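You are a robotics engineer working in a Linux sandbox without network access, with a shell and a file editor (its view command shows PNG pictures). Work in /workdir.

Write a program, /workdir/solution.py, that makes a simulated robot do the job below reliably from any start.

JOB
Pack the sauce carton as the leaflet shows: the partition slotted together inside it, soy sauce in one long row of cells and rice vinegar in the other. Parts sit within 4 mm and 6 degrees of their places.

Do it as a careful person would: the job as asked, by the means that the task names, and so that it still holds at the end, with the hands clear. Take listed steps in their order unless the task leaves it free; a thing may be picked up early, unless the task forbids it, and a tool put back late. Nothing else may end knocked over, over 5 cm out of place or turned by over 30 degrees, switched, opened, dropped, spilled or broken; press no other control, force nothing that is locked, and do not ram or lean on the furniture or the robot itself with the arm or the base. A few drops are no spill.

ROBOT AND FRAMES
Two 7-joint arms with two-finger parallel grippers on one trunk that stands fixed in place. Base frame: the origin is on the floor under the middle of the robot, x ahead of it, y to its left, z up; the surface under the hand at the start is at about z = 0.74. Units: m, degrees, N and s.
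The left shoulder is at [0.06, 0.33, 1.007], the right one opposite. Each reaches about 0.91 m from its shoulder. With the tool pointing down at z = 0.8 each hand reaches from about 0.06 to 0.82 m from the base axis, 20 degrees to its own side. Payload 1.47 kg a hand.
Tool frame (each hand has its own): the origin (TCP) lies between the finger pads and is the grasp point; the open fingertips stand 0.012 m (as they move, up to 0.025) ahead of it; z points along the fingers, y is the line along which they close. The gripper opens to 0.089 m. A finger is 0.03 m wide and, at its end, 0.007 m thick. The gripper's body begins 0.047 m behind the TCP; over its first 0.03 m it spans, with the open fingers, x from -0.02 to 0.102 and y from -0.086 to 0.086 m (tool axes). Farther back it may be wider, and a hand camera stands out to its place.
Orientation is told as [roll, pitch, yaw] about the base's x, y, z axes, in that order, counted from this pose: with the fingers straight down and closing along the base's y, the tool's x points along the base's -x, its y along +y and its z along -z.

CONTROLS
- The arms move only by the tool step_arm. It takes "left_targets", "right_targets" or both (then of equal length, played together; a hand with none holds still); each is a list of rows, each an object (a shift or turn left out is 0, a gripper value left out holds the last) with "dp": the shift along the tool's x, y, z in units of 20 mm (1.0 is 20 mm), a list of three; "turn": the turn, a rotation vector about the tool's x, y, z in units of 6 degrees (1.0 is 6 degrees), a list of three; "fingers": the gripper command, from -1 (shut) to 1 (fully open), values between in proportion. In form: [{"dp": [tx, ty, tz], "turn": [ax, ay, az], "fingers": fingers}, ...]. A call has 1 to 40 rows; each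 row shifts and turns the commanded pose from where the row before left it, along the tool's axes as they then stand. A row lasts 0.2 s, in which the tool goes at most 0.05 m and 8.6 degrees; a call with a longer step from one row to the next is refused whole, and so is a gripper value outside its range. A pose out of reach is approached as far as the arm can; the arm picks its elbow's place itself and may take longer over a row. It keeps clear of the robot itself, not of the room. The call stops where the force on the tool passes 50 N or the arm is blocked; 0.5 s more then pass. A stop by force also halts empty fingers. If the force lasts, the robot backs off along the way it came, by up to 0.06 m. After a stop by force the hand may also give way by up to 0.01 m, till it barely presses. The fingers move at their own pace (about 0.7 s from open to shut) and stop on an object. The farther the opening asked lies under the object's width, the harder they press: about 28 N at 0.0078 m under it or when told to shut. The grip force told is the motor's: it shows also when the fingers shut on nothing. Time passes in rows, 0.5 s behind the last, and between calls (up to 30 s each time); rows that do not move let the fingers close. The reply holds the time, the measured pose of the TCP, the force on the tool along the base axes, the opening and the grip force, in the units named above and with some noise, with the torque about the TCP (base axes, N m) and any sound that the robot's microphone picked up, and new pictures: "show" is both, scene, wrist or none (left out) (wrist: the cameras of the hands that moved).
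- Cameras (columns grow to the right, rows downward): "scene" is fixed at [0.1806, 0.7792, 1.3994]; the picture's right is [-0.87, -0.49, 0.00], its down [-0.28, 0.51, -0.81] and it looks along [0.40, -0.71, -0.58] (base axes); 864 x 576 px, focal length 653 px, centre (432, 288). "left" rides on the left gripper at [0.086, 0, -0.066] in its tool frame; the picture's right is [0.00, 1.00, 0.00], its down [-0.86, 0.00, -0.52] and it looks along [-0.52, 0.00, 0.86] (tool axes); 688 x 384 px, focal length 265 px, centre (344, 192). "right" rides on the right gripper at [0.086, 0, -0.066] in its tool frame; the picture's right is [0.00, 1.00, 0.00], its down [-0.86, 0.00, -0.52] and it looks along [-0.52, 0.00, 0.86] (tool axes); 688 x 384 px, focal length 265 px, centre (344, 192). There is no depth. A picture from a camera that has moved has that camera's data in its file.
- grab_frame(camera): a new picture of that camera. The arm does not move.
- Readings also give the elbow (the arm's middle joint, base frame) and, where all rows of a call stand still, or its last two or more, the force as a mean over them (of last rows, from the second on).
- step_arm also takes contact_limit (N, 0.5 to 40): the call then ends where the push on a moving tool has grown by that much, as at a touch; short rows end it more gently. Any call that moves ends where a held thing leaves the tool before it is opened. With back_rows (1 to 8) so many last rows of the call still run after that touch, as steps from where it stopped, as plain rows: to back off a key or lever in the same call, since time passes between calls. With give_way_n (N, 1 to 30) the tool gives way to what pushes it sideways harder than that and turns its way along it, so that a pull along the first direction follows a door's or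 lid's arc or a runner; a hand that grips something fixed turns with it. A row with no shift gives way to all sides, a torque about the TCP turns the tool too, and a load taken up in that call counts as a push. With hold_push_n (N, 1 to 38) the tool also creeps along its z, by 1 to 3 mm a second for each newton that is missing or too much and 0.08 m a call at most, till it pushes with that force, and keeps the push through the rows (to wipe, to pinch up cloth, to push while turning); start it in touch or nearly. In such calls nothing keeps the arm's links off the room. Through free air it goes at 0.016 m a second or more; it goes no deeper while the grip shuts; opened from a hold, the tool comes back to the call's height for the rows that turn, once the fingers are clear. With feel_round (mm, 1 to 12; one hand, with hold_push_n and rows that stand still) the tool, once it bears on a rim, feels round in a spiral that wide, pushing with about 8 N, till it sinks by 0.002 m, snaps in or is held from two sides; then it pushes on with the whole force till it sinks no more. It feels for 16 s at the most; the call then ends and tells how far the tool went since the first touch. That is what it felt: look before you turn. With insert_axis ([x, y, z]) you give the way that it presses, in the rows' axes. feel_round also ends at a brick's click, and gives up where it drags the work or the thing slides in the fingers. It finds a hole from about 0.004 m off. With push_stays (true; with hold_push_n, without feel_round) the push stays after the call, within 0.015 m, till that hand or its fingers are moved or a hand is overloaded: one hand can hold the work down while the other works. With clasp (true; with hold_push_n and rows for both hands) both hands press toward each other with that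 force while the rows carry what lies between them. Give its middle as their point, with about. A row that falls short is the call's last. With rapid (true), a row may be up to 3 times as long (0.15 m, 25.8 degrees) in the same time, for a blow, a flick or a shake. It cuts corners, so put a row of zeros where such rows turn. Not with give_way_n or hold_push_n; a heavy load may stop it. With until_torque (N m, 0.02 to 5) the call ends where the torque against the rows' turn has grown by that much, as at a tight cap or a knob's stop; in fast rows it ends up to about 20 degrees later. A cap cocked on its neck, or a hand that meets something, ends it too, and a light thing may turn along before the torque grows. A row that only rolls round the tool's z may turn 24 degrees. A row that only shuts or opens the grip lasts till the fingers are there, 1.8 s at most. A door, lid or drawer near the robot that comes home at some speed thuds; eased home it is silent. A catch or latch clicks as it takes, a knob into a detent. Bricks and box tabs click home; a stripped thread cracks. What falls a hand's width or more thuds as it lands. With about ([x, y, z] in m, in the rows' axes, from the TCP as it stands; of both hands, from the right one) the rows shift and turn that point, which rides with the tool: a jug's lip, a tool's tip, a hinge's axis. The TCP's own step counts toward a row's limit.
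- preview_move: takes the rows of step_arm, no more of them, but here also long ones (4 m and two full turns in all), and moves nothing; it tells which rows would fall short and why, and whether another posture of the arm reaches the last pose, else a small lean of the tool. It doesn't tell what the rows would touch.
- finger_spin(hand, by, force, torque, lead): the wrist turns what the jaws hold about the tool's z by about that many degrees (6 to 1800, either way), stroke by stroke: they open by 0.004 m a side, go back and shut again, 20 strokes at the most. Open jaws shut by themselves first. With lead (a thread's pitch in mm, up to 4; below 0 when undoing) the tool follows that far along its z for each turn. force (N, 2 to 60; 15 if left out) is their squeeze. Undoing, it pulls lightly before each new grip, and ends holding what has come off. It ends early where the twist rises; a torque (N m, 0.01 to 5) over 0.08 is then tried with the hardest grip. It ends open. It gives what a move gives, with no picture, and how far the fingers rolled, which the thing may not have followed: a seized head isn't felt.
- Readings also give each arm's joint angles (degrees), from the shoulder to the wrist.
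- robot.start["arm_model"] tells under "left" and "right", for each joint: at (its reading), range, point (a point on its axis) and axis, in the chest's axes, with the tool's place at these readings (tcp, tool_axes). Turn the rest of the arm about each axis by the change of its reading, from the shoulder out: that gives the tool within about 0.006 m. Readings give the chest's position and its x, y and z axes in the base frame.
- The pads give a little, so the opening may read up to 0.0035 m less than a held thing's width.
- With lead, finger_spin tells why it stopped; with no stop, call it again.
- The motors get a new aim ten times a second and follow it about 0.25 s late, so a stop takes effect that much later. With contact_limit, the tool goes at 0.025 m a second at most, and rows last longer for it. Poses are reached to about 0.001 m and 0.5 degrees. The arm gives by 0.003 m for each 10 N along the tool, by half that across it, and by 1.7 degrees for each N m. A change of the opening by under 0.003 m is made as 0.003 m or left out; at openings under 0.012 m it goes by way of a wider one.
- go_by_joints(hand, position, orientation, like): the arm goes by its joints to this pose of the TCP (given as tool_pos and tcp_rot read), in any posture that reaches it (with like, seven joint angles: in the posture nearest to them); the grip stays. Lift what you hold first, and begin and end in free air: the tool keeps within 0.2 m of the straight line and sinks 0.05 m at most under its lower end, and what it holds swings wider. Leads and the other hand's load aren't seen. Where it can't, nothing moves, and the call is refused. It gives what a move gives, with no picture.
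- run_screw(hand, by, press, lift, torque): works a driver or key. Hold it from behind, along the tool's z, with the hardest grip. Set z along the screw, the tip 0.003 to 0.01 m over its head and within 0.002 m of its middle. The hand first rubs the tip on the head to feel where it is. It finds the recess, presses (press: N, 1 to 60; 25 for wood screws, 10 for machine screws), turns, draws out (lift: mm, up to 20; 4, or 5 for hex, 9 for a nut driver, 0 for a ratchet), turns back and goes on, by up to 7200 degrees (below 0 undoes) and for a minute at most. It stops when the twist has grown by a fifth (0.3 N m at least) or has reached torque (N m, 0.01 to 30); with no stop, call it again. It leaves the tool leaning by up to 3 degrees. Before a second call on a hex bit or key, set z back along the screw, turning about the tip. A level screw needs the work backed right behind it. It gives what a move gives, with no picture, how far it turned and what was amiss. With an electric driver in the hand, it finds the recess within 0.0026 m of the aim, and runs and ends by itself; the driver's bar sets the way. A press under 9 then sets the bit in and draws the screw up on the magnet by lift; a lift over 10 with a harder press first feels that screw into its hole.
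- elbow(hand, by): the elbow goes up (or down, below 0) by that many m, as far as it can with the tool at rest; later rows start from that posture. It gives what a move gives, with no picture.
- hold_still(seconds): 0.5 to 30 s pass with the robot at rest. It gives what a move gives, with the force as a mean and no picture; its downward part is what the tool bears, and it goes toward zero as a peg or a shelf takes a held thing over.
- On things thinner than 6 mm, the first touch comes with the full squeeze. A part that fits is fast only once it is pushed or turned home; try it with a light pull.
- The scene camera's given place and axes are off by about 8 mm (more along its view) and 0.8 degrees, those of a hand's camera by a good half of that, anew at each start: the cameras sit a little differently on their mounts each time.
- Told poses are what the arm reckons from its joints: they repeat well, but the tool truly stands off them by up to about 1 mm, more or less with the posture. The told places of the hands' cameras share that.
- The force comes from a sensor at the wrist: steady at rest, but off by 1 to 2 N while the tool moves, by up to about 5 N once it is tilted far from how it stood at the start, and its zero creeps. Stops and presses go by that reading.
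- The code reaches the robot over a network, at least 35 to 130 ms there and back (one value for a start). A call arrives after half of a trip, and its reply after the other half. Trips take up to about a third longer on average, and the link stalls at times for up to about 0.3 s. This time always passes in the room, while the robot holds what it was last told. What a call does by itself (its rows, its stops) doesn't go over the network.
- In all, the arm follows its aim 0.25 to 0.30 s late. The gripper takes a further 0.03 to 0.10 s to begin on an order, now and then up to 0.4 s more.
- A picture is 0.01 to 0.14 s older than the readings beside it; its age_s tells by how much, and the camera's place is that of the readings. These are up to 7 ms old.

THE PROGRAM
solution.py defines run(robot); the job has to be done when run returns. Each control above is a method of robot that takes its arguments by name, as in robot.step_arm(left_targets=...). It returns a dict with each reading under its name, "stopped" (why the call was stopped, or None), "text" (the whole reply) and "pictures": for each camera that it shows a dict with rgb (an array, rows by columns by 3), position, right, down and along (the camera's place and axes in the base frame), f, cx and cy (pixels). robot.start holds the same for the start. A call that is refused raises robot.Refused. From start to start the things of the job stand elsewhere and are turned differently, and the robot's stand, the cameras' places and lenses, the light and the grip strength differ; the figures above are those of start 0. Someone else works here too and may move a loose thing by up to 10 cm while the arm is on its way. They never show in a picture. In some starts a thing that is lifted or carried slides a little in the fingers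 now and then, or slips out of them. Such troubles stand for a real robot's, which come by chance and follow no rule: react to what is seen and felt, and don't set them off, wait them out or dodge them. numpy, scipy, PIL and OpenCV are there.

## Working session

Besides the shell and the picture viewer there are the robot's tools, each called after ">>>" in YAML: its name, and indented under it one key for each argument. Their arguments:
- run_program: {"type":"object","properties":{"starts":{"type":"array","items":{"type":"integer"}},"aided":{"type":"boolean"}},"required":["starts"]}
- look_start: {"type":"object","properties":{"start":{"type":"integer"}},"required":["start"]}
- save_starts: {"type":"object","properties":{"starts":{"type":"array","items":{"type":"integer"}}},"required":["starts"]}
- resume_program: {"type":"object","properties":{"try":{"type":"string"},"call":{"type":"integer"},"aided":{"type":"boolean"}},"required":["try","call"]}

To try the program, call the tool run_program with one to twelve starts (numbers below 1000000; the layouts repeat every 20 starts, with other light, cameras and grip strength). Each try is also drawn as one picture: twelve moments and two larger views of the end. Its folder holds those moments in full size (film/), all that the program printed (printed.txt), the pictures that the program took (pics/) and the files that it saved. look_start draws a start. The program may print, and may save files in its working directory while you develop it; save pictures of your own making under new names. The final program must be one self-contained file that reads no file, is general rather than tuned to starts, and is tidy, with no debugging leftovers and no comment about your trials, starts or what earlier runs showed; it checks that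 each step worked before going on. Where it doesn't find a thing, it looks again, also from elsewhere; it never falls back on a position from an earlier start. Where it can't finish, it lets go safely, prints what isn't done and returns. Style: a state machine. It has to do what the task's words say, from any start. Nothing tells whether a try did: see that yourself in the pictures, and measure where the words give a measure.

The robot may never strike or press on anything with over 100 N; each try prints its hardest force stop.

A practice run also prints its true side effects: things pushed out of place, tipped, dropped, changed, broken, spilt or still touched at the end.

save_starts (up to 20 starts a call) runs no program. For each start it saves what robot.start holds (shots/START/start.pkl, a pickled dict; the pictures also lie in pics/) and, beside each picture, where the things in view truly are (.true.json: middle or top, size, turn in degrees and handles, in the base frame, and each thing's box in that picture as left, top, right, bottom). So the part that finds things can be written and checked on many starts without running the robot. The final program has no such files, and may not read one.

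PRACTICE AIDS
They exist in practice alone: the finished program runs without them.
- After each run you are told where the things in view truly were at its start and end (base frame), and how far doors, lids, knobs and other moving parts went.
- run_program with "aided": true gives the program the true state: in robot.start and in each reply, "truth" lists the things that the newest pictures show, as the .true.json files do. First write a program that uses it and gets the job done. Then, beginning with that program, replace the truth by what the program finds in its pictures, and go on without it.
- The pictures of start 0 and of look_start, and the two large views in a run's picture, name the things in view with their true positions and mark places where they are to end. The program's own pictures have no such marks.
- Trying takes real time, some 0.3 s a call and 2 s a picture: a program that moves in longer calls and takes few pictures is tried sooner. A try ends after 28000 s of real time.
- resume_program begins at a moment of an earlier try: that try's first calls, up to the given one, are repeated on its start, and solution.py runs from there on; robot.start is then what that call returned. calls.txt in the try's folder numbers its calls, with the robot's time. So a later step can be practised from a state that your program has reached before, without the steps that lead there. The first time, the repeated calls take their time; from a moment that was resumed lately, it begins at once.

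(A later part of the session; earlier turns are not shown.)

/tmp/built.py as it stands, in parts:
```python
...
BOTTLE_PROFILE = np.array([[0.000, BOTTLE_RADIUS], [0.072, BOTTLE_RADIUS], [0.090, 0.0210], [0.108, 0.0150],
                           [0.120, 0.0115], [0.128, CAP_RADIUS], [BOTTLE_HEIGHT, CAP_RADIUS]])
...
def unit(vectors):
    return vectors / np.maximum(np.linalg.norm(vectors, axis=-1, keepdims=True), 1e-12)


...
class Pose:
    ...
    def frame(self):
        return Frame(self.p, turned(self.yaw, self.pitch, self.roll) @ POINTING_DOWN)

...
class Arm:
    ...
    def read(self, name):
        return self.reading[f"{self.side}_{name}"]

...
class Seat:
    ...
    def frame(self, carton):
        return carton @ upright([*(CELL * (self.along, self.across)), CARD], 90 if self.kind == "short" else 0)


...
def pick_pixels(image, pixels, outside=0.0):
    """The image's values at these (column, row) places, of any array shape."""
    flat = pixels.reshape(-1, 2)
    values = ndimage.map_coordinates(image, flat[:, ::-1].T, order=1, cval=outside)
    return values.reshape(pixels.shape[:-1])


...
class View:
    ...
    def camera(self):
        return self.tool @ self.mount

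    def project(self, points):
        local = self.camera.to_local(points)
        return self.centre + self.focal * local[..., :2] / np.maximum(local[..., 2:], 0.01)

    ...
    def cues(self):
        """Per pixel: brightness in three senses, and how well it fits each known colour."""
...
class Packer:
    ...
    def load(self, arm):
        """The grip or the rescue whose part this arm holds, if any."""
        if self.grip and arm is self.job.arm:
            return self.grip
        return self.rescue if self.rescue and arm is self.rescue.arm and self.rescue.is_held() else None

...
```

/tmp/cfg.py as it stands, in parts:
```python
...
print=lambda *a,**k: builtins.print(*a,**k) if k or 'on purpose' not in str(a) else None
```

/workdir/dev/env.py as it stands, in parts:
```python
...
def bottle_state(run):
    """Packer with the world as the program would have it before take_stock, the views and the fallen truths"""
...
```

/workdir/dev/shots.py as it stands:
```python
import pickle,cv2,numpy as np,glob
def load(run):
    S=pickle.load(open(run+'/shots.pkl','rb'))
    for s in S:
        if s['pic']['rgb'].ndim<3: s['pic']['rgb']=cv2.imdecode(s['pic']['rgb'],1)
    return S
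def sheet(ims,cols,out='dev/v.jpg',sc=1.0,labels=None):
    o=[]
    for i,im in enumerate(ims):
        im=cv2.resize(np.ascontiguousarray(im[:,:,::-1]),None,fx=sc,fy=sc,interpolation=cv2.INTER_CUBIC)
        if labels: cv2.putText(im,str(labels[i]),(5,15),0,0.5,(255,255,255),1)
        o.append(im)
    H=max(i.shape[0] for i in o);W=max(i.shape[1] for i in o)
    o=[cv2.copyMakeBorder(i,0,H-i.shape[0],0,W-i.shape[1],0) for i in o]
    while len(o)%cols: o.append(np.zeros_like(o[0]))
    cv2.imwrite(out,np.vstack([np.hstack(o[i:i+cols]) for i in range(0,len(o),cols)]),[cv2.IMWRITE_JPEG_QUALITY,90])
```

View /workdir/dev/v.jpg

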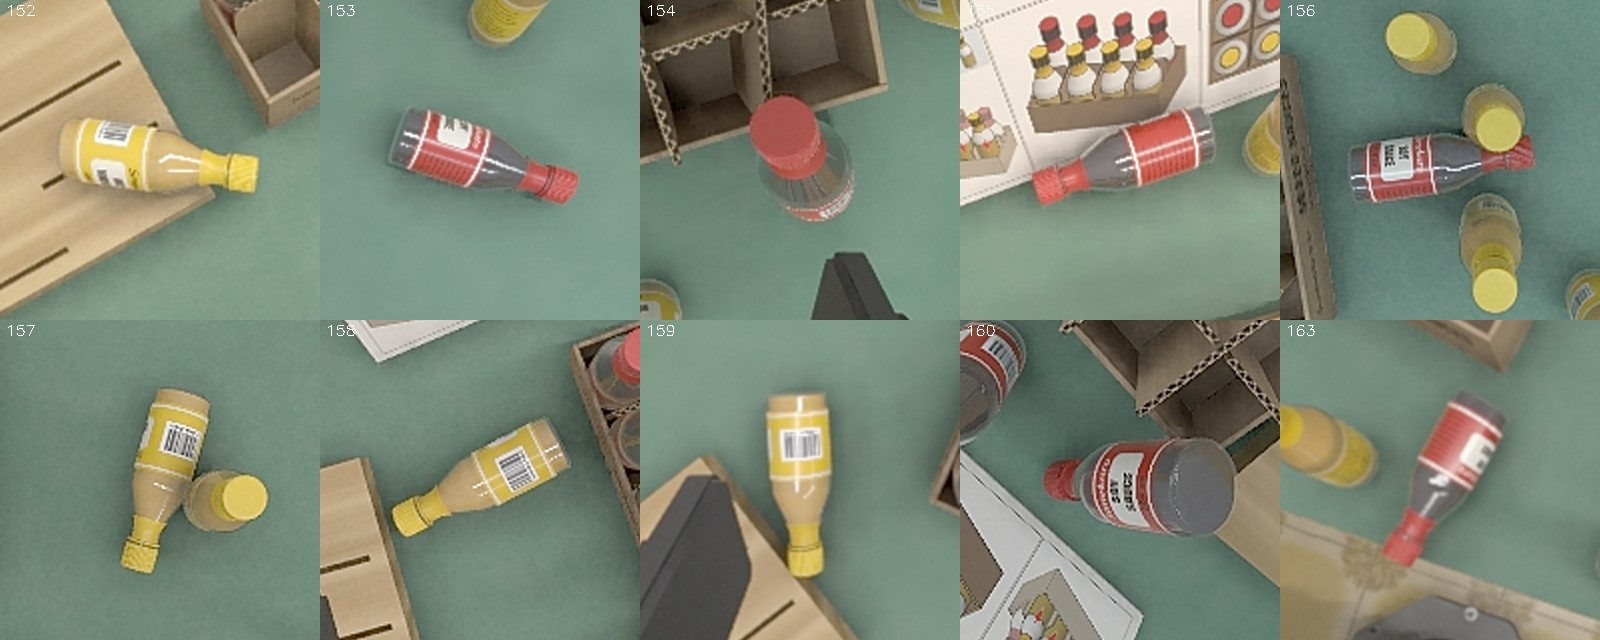

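```bash
cd /workdir; cat > /tmp/t18.py <<'E'
exec(open('/workdir/dev/env.py').read())
Ws=pickle.load(open('/tmp/botworlds.pkl','rb'))
for run in ('runs/033_start153','runs/033_start158','runs/033_start159','runs/033_start163'):
    pk,V,close,F=bottle_state(run); p=[p for p in Ws[run].parts if p.is_lying][0]; c=np.array(F[0]['centre']); ax=p.frame.R[:,2]
    v=min(V,key=lambda v:abs(unit(v.camera.p-c)@ax)+np.linalg.norm(v.project(c)-v.centre)/600)
    side=unit(np.cross(ax,v.camera.p-c)); tow=np.cross(side,ax); zs=np.arange(0.002,0.16,0.004)
    for cue in (p.kind,'paper','table'):
        vals=[pick_pixels(v.cues[cue],v.project(np.array([c+(z-0.075)*ax+np.interp(z,*BOTTLE_PROFILE.T)*(u*side+np.sqrt(1-u*u)*tow) for u in np.linspace(-0.8,0.8,7)]))).mean() for z in zs]
        print(run[-3:],'%-8s'%cue,''.join('%2d'%min(9,int(x*10)) for x in vals))
print(' '*12,''.join('%-10d'%round(z*1e3) for z in zs[::5]))
E
python3 /tmp/t18.py
```

```text
153 soy       0 0 0 0 0 9 9 3 2 2 2 2 2 2 9 9 7 3 1 0 0 0 0 0 0 0 0 8 8 8 8 8 8 8 8 8 8 6 0 0
153 paper     0 2 1 2 1 0 0 2 7 6 7 7 6 4 0 0 0 1 3 2 2 3 3 3 3 3 3 0 0 0 0 0 0 0 0 0 0 0 2 0
153 table     9 2 1 1 0 0 0 0 0 0 0 0 0 0 0 0 0 0 0 0 0 0 1 1 1 1 1 0 0 0 0 0 0 0 0 1 1 1 9 9
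158 vinegar   0 0 0 0 0 7 9 3 1 1 1 1 1 2 9 9 6 0 0 0 0 0 0 0 0 0 1 8 9 9 8 8 9 9 9 9 8 8 0 0
158 paper     0 0 0 0 0 0 0 0 6 6 6 6 6 2 0 0 0 0 0 0 0 0 0 0 0 0 0 0 0 0 0 0 0 0 0 0 0 0 0 0
158 table     4 0 0 0 0 0 0 0 0 0 0 0 0 0 0 0 0 0 0 0 0 0 0 0 0 0 0 0 0 0 0 0 0 0 0 0 0 1 6 4
159 vinegar   0 0 0 0 0 9 9 2 2 2 2 2 2 2 2 2 0 0 0 0 0 0 0 0 0 0 1 9 9 9 9 9 9 9 9 9 9 9 0 0
159 paper     2 0 0 0 0 0 0 3 5 4 3 2 1 0 0 0 0 0 0 0 0 0 0 0 0 0 0 0 0 0 0 0 0 0 0 0 0 0 0 0
159 table     2 0 0 0 0 0 0 0 0 0 0 0 0 0 0 0 0 0 0 0 0 0 0 0 0 0 0 0 0 0 0 0 0 0 0 0 0 0 1 1
163 soy       0 0 0 3 0 9 9 6 5 5 5 5 5 5 9 9 5 1 1 0 0 0 0 0 0 0 4 8 8 8 8 8 8 9 8 8 8 5 0 0
163 paper     2 0 0 0 0 0 0 1 3 3 3 4 4 1 0 0 0 1 3 3 3 3 2 2 2 2 0 0 0 0 0 0 0 0 0 0 0 0 0 0
163 table     8 1 1 0 0 0 0 0 0 0 0 0 0 0 0 0 0 0 0 0 0 0 1 1 1 1 0 0 0 0 0 0 0 0 0 0 0 0 0 0
             2         22        42        62        82        102       122       142       
```

```bash
cd /workdir/dev; wc -l src/*.py; cat build.sh; cat src/a_head.py src/b_arm.py src/c_world.py
```

```text
   161 src/a_head.py
   159 src/b_arm.py
   177 src/c_world.py
   270 src/d_view.py
   154 src/d_vsearch.py
   158 src/d_wfallen.py
    72 src/e_grip.py
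   215 src/e_plan.py
   155 src/e_rescue.py
   668 src/f_packer.py
  2189 total
#!/bin/bash
cd /workdir; cat dev/src/*.py > /tmp/final.py
if [ "$1" == final ]; then cp /tmp/final.py solution.py; else cat /tmp/final.py dev/wrap.py $2 > solution.py; fi
python3 -m pyflakes /tmp/final.py 2>/dev/null; python3 -c "import ast;ast.parse(open('solution.py').read())"; wc -l solution.py
"""Pack the sauce carton: slot the partition together inside it, then fill one long
row of cells with soy sauce and the other with rice vinegar.

Lengths are in metres and angles in degrees, in the robot's base frame unless a name
says otherwise.
"""
import itertools
from dataclasses import dataclass, field, replace
from enum import Enum, auto
from functools import cached_property

import cv2
import numpy as np
from scipy import ndimage
from scipy.optimize import least_squares
from scipy.spatial.transform import Rotation

# ----------------------------------------------------------------------------------
# The things and the gripper
# ----------------------------------------------------------------------------------
TABLE = 0.74                       # height of the table top
CARD = 0.004                       # thickness of the carton's and the strips' card
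CARTON = np.array([0.229, 0.117, 0.066])
STRIP_LENGTH = {"long": 0.219, "short": 0.107}
STRIP_HEIGHT = 0.090
SLOTS = {"long": (-0.05625, 0.0, 0.05625), "short": (0.0,)}     # they open upward in the long strip, downward in a short one
CELL = np.array([0.05625, 0.0565])  # distance between cells, along and across the carton
HOLDER = np.array([0.250, 0.215, 0.026])
HOLDER_SLOTS = [("long", [0.0, 0.025, 0.010]), ("short", [0.058, -0.035, 0.010]),
                ("short", [-0.058, -0.090, 0.010]), ("short", [-0.058, 0.090, 0.010])]
BOTTLE_HEIGHT = 0.150
BOTTLE_RADIUS = 0.024
CAP_RADIUS = 0.0133
BOTTLE_PROFILE = np.array([[0.000, BOTTLE_RADIUS], [0.072, BOTTLE_RADIUS], [0.090, 0.0210], [0.108, 0.0150],
                           [0.120, 0.0115], [0.128, CAP_RADIUS], [BOTTLE_HEIGHT, CAP_RADIUS]])
LEAFLET = np.array([0.420, 0.152, 0.265])   # width, and the depth and height of its slope
LEAFLET_BASE = np.array([0.420, 0.193, 0.004])
FULL_OPENING = 0.0888
FINGER_WIDTH = 0.030

SAUCES = ("soy", "vinegar")
NAMES = {"long": "long strip", "short": "short strip", "soy": "soy sauce bottle", "vinegar": "rice vinegar bottle"}

ORIGIN = np.zeros(3)
UP = np.array([0.0, 0.0, 1.0])
POINTING_DOWN = np.diag([-1.0, 1.0, -1.0])


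class Setback(Exception):
    """A step did not work; the state machine looks again and retries."""


# ----------------------------------------------------------------------------------
# Geometry
# ----------------------------------------------------------------------------------
def heading(angle):
    """The level unit vector at this angle from the x axis."""
    return np.array([np.cos(np.radians(angle)), np.sin(np.radians(angle)), 0.0])


def bearing(vector):
    return float(np.degrees(np.arctan2(vector[1], vector[0])))


def wrap(angle, period=360.0):
    return (angle + period / 2) % period - period / 2


def unit(vectors):
    return vectors / np.maximum(np.linalg.norm(vectors, axis=-1, keepdims=True), 1e-12)


def at_height(point, z):
    return np.array([point[0], point[1], z])


def gap(a, b):
    """The level distance between two points."""
    return float(np.hypot(a[0] - b[0], a[1] - b[1]))


def turned(yaw=0.0, pitch=0.0, roll=0.0):
    cy, cp, cr = np.cos(np.radians([yaw, pitch, roll]))
    sy, sp, sr = np.sin(np.radians([yaw, pitch, roll]))
    return np.array([[cy * cp, cy * sp * sr - sy * cr, cy * sp * cr + sy * sr],
                     [sy * cp, sy * sp * sr + cy * cr, sy * sp * cr - cy * sr],
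                     [-sp, cp * sr, cp * cr]])


@dataclass(frozen=True, eq=False)
class Frame:
    """A rigid placement: origin p, and axes in the columns of R."""
    p: np.ndarray
    R: np.ndarray

    def __matmul__(self, other):
        return Frame(self.p + self.R @ other.p, self.R @ other.R)

    def inverse(self):
        return Frame(-self.R.T @ self.p, self.R.T)

    def to_world(self, points):
        return np.asarray(points) @ self.R.T + self.p

    def to_local(self, points):
        return (np.asarray(points) - self.p) @ self.R

    @property
    def yaw(self):
        return bearing(self.R[:, 0])

    @property
    def lean(self):
        return float(np.degrees(np.arccos(np.clip(self.R[2, 2], -1, 1))))


def upright(point, yaw=0.0):
    return Frame(np.asarray(point, float), turned(yaw))


EITHER_WAY = (upright(ORIGIN), upright(ORIGIN, 180))


@dataclass(frozen=True, eq=False)
class Pose:
    """A pose of a hand. The yaw is not wrapped, so it also tells how the wrist is
    wound; the pitch tips the fingers toward the side that the camera is on."""
    p: np.ndarray
    yaw: float
    pitch: float = 0.0
    roll: float = 0.0

    @property
    def frame(self):
        return Frame(self.p, turned(self.yaw, self.pitch, self.roll) @ POINTING_DOWN)

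    def shifted(self, shift):
        return replace(self, p=self.p + shift)

    def at_height(self, z):
        return replace(self, p=at_height(self.p, z))

    def toward(self, other, share):
        return Pose(*(a + share * (b - a) for a, b in zip(vars(self).values(), vars(other).values())))


def pose_of(frame, near_yaw):
    roll, pitch, yaw = Rotation.from_matrix(frame.R @ POINTING_DOWN).as_euler("xyz", degrees=True)
    return Pose(frame.p, near_yaw + wrap(yaw - near_yaw), pitch, roll)


def waypoints(poses, step, turn):
    """The poses along a path, at most `step` and `turn` apart, without the first."""
    out = []
    for a, b in zip(poses, poses[1:]):
        angle = np.linalg.norm([b.yaw - a.yaw, b.pitch - a.pitch, b.roll - a.roll])
        count = max(1, int(np.ceil(max(np.linalg.norm(b.p - a.p) / step, angle / turn))))
        out += [a.toward(b, (k + 1) / count) for k in range(count)]
    return out


# ----------------------------------------------------------------------------------
# Arms
# ----------------------------------------------------------------------------------
class Arm:
    """One arm: what it can reach, and moves that check where they ended."""

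    MAX_ROWS = 40
    WIND_MARGIN = 20.0

    def __init__(self, robot, side):
        self.robot, self.side = robot, side
        self.sign = 1.0 if side == "left" else -1.0
        model = robot.start["arm_model"][side]
        joints = np.array(model["point"])
        axis = np.array(model["axis"][6])
        lever = np.array(model["tcp"]) - joints[5]
        self.shoulder = joints[0] + robot.start["chest position"]
        self.span = np.linalg.norm(joints[3] - joints[1]) + np.linalg.norm(joints[4] - joints[3])
        self.tool_length = abs(lever @ axis)
        self.wrist_offset = np.linalg.norm(np.cross(lever, axis))
        self.reading = robot.start
        start = self.tool
        self.aim = pose_of(start, self.yaw_for(start.p, self.read("joint angles")[6] + 180.0))
        self.mount = start.inverse() @ told_camera(robot.start["pictures"][side])
        self.calibrated = False

    def read(self, name):
        return self.reading[f"{self.side}_{name}"]

    @property
    def tool(self):
        roll, pitch, yaw = self.read("tcp_rot")
        return Frame(np.array(self.read("tool_pos")), turned(yaw, pitch, roll) @ POINTING_DOWN)

    @property
    def pose(self):
        return pose_of(self.tool, self.aim.yaw)

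    @property
    def opening(self):
        return self.read("width")

    # The wind is the hand's yaw counted from the wrist's end stop, where the camera
    # faces the shoulder; at 180 the camera is on the far side.
    def yaw_for(self, point, wind):
        return bearing(point - self.shoulder) + self.sign * wind

    def wind(self, pose):
        return self.sign * (pose.yaw - bearing(pose.p - self.shoulder))

    def unwound(self, pose):
        """The same pose with the yaw at which the wrist can take it."""
        return replace(pose, yaw=self.yaw_for(pose.p, self.wind(pose) % 360.0))

    def slack(self, pose):
        """How much farther the arm could stretch in this pose; below 0 it can't take it."""
        if not self.WIND_MARGIN <= self.wind(pose) <= 360.0 - self.WIND_MARGIN:
            return -1.0
        axis = pose.frame.R[:, 2]
        root = pose.p - self.tool_length * axis - self.shoulder
        along = root @ axis
        wrist = np.hypot(along, np.linalg.norm(root - along * axis) - self.wrist_offset)
        if wrist < 0.17 or gap(root, (0, 0)) < 0.16:
            return -1.0
        return self.span - 0.008 - wrist

    def rows(self, poses, step, turn):
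        rows, last = [], self.aim.frame
        for pose in waypoints([self.aim, *poses], step, turn):
            change = last.inverse() @ pose.frame
            spin = Rotation.from_matrix(change.R).as_rotvec(degrees=True)
            rows.append(({"dp": list(change.p / 0.02), "turn": list(spin / 6.0)}, pose))
            last = pose.frame
        return rows

    def send(self, rows, **options):
        self.reading = self.robot.step_arm(**{f"{self.side}_targets": rows}, **options)
        return self.reading["stopped"]

    def go(self, *poses, speed=0.2, opening=None, touch=None):
        """Move through the poses. With `touch` (N), stop at a push that strong and
        return True. Any other stop, or a miss of the last pose, is a setback."""
        rows = self.rows(poses, speed * 0.2, 8.0)
        if opening is not None:
            rows[0][0]["fingers"] = 2 * opening / FULL_OPENING - 1
        options = {"contact_limit": touch} if touch else {}
        for first in range(0, len(rows), self.MAX_ROWS):
            batch = rows[first:first + self.MAX_ROWS]
            stopped = self.send([row for row, _ in batch], **options)
            path = [self.aim] + [pose for _, pose in batch]
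            nearest = min(path, key=self.miss)
            if touch and stopped and "as much as was asked" in stopped:
                self.aim = replace(nearest, p=self.tool.p)
                return True
            self.aim = path[-1]
            if stopped or self.miss(self.aim) > 0.003:
                stopped = stopped or self.send([{}, {}])
                # Rows count from the commanded pose, and that is where the hand is unless something holds it back.
                if stopped or np.linalg.norm(self.read("ft_force")) < 8:
                    self.aim = pose_of(self.tool, nearest.yaw)
            if stopped or self.miss(path[-1]) > 0.007:
                raise Setback(f"the {self.side} arm did not get to its pose" + (f": {stopped}" if stopped else ""))
        return False

    def miss(self, pose):
        """How far the hand is from a pose, with a turn counted at 0.1 m from the tool."""
        tool, wanted = self.tool, pose.frame
        return np.linalg.norm(tool.p - wanted.p) + 0.07 * np.linalg.norm(tool.R - wanted.R)

    def corrected(self, pose):
        """The aim that makes up for the arm's present sag on the way to a near pose."""
        now, aim = self.pose, self.aim
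        return Pose(pose.p + aim.p - now.p, pose.yaw + aim.yaw - now.yaw,
                    pose.pitch + aim.pitch - now.pitch, pose.roll + aim.roll - now.roll)

    def settle(self, pose):
        """Go to a near pose, and once more by what the readings say is still missing."""
        self.go(self.corrected(pose), speed=0.1)
        if self.miss(pose) > 0.0004:
            self.go(self.corrected(pose), speed=0.1)

    def set_fingers(self, opening):
        """Open or shut the fingers, and wait until they are at rest."""
        self.send([{"fingers": 2 * opening / FULL_OPENING - 1}])
        for _ in range(3):
            before = self.opening
            if abs(before - opening) < 0.002 or self.read("grasp_force") > 10:
                break
            self.send([{}])
        if self.reading["stopped"]:
            self.aim = self.pose

    def wait(self, seconds):
        self.reading = self.robot.hold_still(seconds=seconds)

    def look(self):
        self.send([{}], show="wrist")
        return View(self.reading["pictures"][self.side], self.tool, self.opening, self.mount, self.side)

    def rest_pose(self, pitch=0.0):
        """Out of the other arm's way and high over everything."""
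        point = np.array([0.30, 0.50 * self.sign, 1.10])
        return Pose(point, self.yaw_for(point, 180), pitch)

    def straighten(self):
        """Go to the rest pose by the joints, into the posture with the elbow on top."""
        pose, joints = self.rest_pose(), self.read("joint angles")
        like = [-self.sign * bearing(pose.p - self.shoulder), joints[1], 0, joints[3], 0, joints[5], 0]
        self.reading = self.robot.go_by_joints(hand=self.side, position=list(pose.p),
                                               orientation=[0, 0, wrap(pose.yaw)], like=like)
        self.aim = pose if self.miss(pose) < 0.005 else pose_of(self.tool, pose.yaw)

    def raise_elbow(self):
        """Keep the elbow on top: when it swings out, the shoulder joint runs to its stop."""
        wrist = self.tool.to_world(-self.tool_length * UP) - self.shoulder
        if abs((self.read("elbow") - self.shoulder) @ np.cross(UP, unit(at_height(wrist, 0)))) > 0.05:
            self.reading = self.robot.elbow(hand=self.side, by=0.2)


# ----------------------------------------------------------------------------------
# What is on the table, and what a hand may run into
# ----------------------------------------------------------------------------------
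@dataclass(frozen=True)
class Seat:
    """The place of a part in the carton, counted in cells from the carton's middle."""
    kind: str
    along: float = 0.0
    across: float = 0.0

    def frame(self, carton):
        return carton @ upright([*(CELL * (self.along, self.across)), CARD], 90 if self.kind == "short" else 0)


SEATS = ([Seat("long")] + [Seat("short", along) for along in (0, 1, -1)]
         + [Seat(kind, along, across) for kind, across in zip(SAUCES, (0.5, -0.5)) for along in (1.5, 0.5, -0.5, -1.5)])


@dataclass(eq=False)
class Part:
    """A strip or a bottle. Its frame stands in the middle of its foot, z up, and for a
    strip x along its length. It has a seat once it is packed."""
    kind: str
    frame: Frame
    seat: Seat = None
    fallen: bool = False    # a strip that is neither in the holder nor in a seat

    @property
    def is_strip(self):
        return self.kind in STRIP_LENGTH

    @property
    def is_lying(self):
        return self.frame.lean > 20

    @property
    def size(self):
        return np.array([STRIP_LENGTH[self.kind], CARD, STRIP_HEIGHT])

    @property
    def middle(self):
        return self.frame.to_world((STRIP_HEIGHT if self.is_strip else BOTTLE_HEIGHT) / 2 * UP)

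    def balls(self):
        """Balls (x, y, z, radius) in its own frame that together stand for its shape."""
        if self.is_strip:
            half = STRIP_LENGTH[self.kind] / 2 - CARD
            return np.array([[x, 0, z, CARD] for x in np.linspace(-half, half, 9)
                             for z in np.linspace(CARD, STRIP_HEIGHT - CARD, 4)])
        foot = [[*(0.018 * heading(a))[:2], 0.006, 0.006] for a in range(0, 360, 45)]
        body = [[0, 0, z, BOTTLE_RADIUS] for z in (0.024, 0.05, 0.075)]
        return np.array(foot + body + [[0, 0, z, 0.016] for z in (0.110, 0.138)])

    def hulls(self):
        """The corners of convex bodies that together stand for its shape."""
        if self.is_strip:
            return [box_corners(self.frame, self.size)]
        rings = [[r * heading(a) + z * UP for a in range(0, 360, 30)] for z, r in BOTTLE_PROFILE]
        return [self.frame.to_world(np.vstack(piece)) for piece in (rings[:4], rings[3:])]

    def distance(self, points):
        if self.is_strip:
            return box_distance(points, self.frame, self.size)
        local = self.frame.to_local(points)
        side = np.hypot(local[:, 0], local[:, 1]) - np.interp(local[:, 2], *BOTTLE_PROFILE.T)
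        end = np.abs(local[:, 2] - BOTTLE_HEIGHT / 2) - BOTTLE_HEIGHT / 2
        return np.hypot(np.maximum(side, 0), np.maximum(end, 0)) + np.minimum(np.maximum(side, end), 0)


def box_distance(points, foot, size):
    """The signed distance from a box whose bottom face is centred on the frame `foot`."""
    over = np.abs(foot.to_local(points) - size[2] / 2 * UP) - size / 2
    return np.linalg.norm(np.maximum(over, 0), axis=1) + np.minimum(over.max(axis=1), 0)


def box_corners(foot, size):
    return foot.to_world(size * np.array(list(itertools.product((-0.5, 0.5), (-0.5, 0.5), (0, 1)))))


def carton_walls(carton):
    length, width, height = CARTON
    return ([(carton @ upright([0, side * (width - CARD) / 2, 0]), np.array([length, CARD, height]))
             for side in (1, -1)]
            + [(carton @ upright([side * (length - CARD) / 2, 0, 0]), np.array([CARD, width, height]))
               for side in (1, -1)])


def leaflet_boxes(leaflet):
    """The slanted board and its base; the leaflet's frame is on its front foot, y to its back."""
    slope = np.degrees(np.arctan2(LEAFLET[1], LEAFLET[2]))
    return [(leaflet @ Frame(ORIGIN, turned(roll=-slope)), np.array([LEAFLET[0], 0.008, np.hypot(*LEAFLET[1:])])),
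            (leaflet @ upright([0, LEAFLET_BASE[1] / 2, 0]), LEAFLET_BASE)]


def fingertip(opening):
    """How far the fingertips stand ahead of the tool point."""
    return 0.025 - 0.013 * (opening / FULL_OPENING) ** 2


def gripper_balls(opening):
    """Balls (x, y, z, radius) in the tool frame that stand for the gripper and its camera."""
    half, tip = opening / 2, fingertip(opening)
    finger = [[x, half + r, tip - back, r] for x in (-0.011, 0, 0.011)
              for back, r in ((0.004, 0.004), (0.014, 0.005), (0.026, 0.006), (0.038, 0.007))]
    links = [[x, half + 0.014, tip - 0.052, 0.011] for x in (-0.008, 0.008)]
    links += [[0, 0.028 + 0.7 * half, tip - 0.076, 0.021], [0, 0.038 + 0.5 * half, -0.075, 0.026],
              [0, 0.018, -0.105, 0.040], [0, 0.018, -0.140, 0.040]]
    side = np.array(finger + links)
    rest = [[0.094, 0, -0.079, 0.028], [0.065, 0, -0.110, 0.020], [-0.060, 0, -0.135, 0.030],
            [0, 0, -0.190, 0.050], [0, 0, -0.250, 0.065]]
    return np.vstack([side, side * [1, -1, 1, 1], rest])


def moved_balls(frame, balls):
    return np.column_stack([frame.to_world(balls[:, :3]), balls[:, 3]])


def lowest(balls):
    return (balls[:, 2] - balls[:, 3]).min()


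@dataclass
class World:
    """Where the things were last seen. `bare` lists points with bare table around them."""
    carton: Frame = None
    holder: Frame = None
    leaflet: Frame = None
    parts: list = field(default_factory=list)
    bare: list = field(default_factory=list)

    def loose(self, *kinds):
        return [part for part in self.parts if part.kind in kinds and not part.seat]

    def packed(self):
        return [part for part in self.parts if part.seat]

    def open_seats(self):
        return [seat for seat in SEATS if all(part.seat != seat for part in self.parts)]

    def move_carton(self, carton):
        """Take in a new place of the carton; what is packed goes with it. While it is
        empty, its y axis (the side of the soy sauce) points away from the robot."""
        if self.packed():
            carton = upright(carton.p, self.carton.yaw + wrap(carton.yaw - self.carton.yaw, 180))
            for part in self.packed():
                part.frame = carton @ self.carton.inverse() @ part.frame
        elif carton.R[:, 1] @ heading(20) < 0:
            carton = carton @ upright(ORIGIN, 180)
        self.carton = carton

    def boxes(self):
        return ((carton_walls(self.carton) if self.carton else [])
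                + ([(self.holder, HOLDER)] if self.holder else [])
                + (leaflet_boxes(self.leaflet) if self.leaflet else []))

    def without(self, *parts):
        return replace(self, parts=[part for part in self.parts if part not in parts])

    def hulls(self):
        return [box_corners(*box) for box in self.boxes()] + [hull for part in self.parts for hull in part.hulls()]

    def distance(self, points):
        """The signed distance of each point from the nearest thing."""
        distances = [points[:, 2] - TABLE]
        distances += [box_distance(points, *box) for box in self.boxes()]
        distances += [part.distance(points) for part in self.parts]
        return np.min(distances, axis=0)

    def clearance(self, balls):
        """The smallest gap between these balls and anything on the table."""
        return float((self.distance(balls[:, :3]) - balls[:, 3]).min())

    def clearance_along(self, poses, balls):
        steps = [poses[0]] + waypoints(poses, 0.012, 6.0)
        return self.clearance(np.vstack([moved_balls(pose.frame, balls) for pose in steps]))
```

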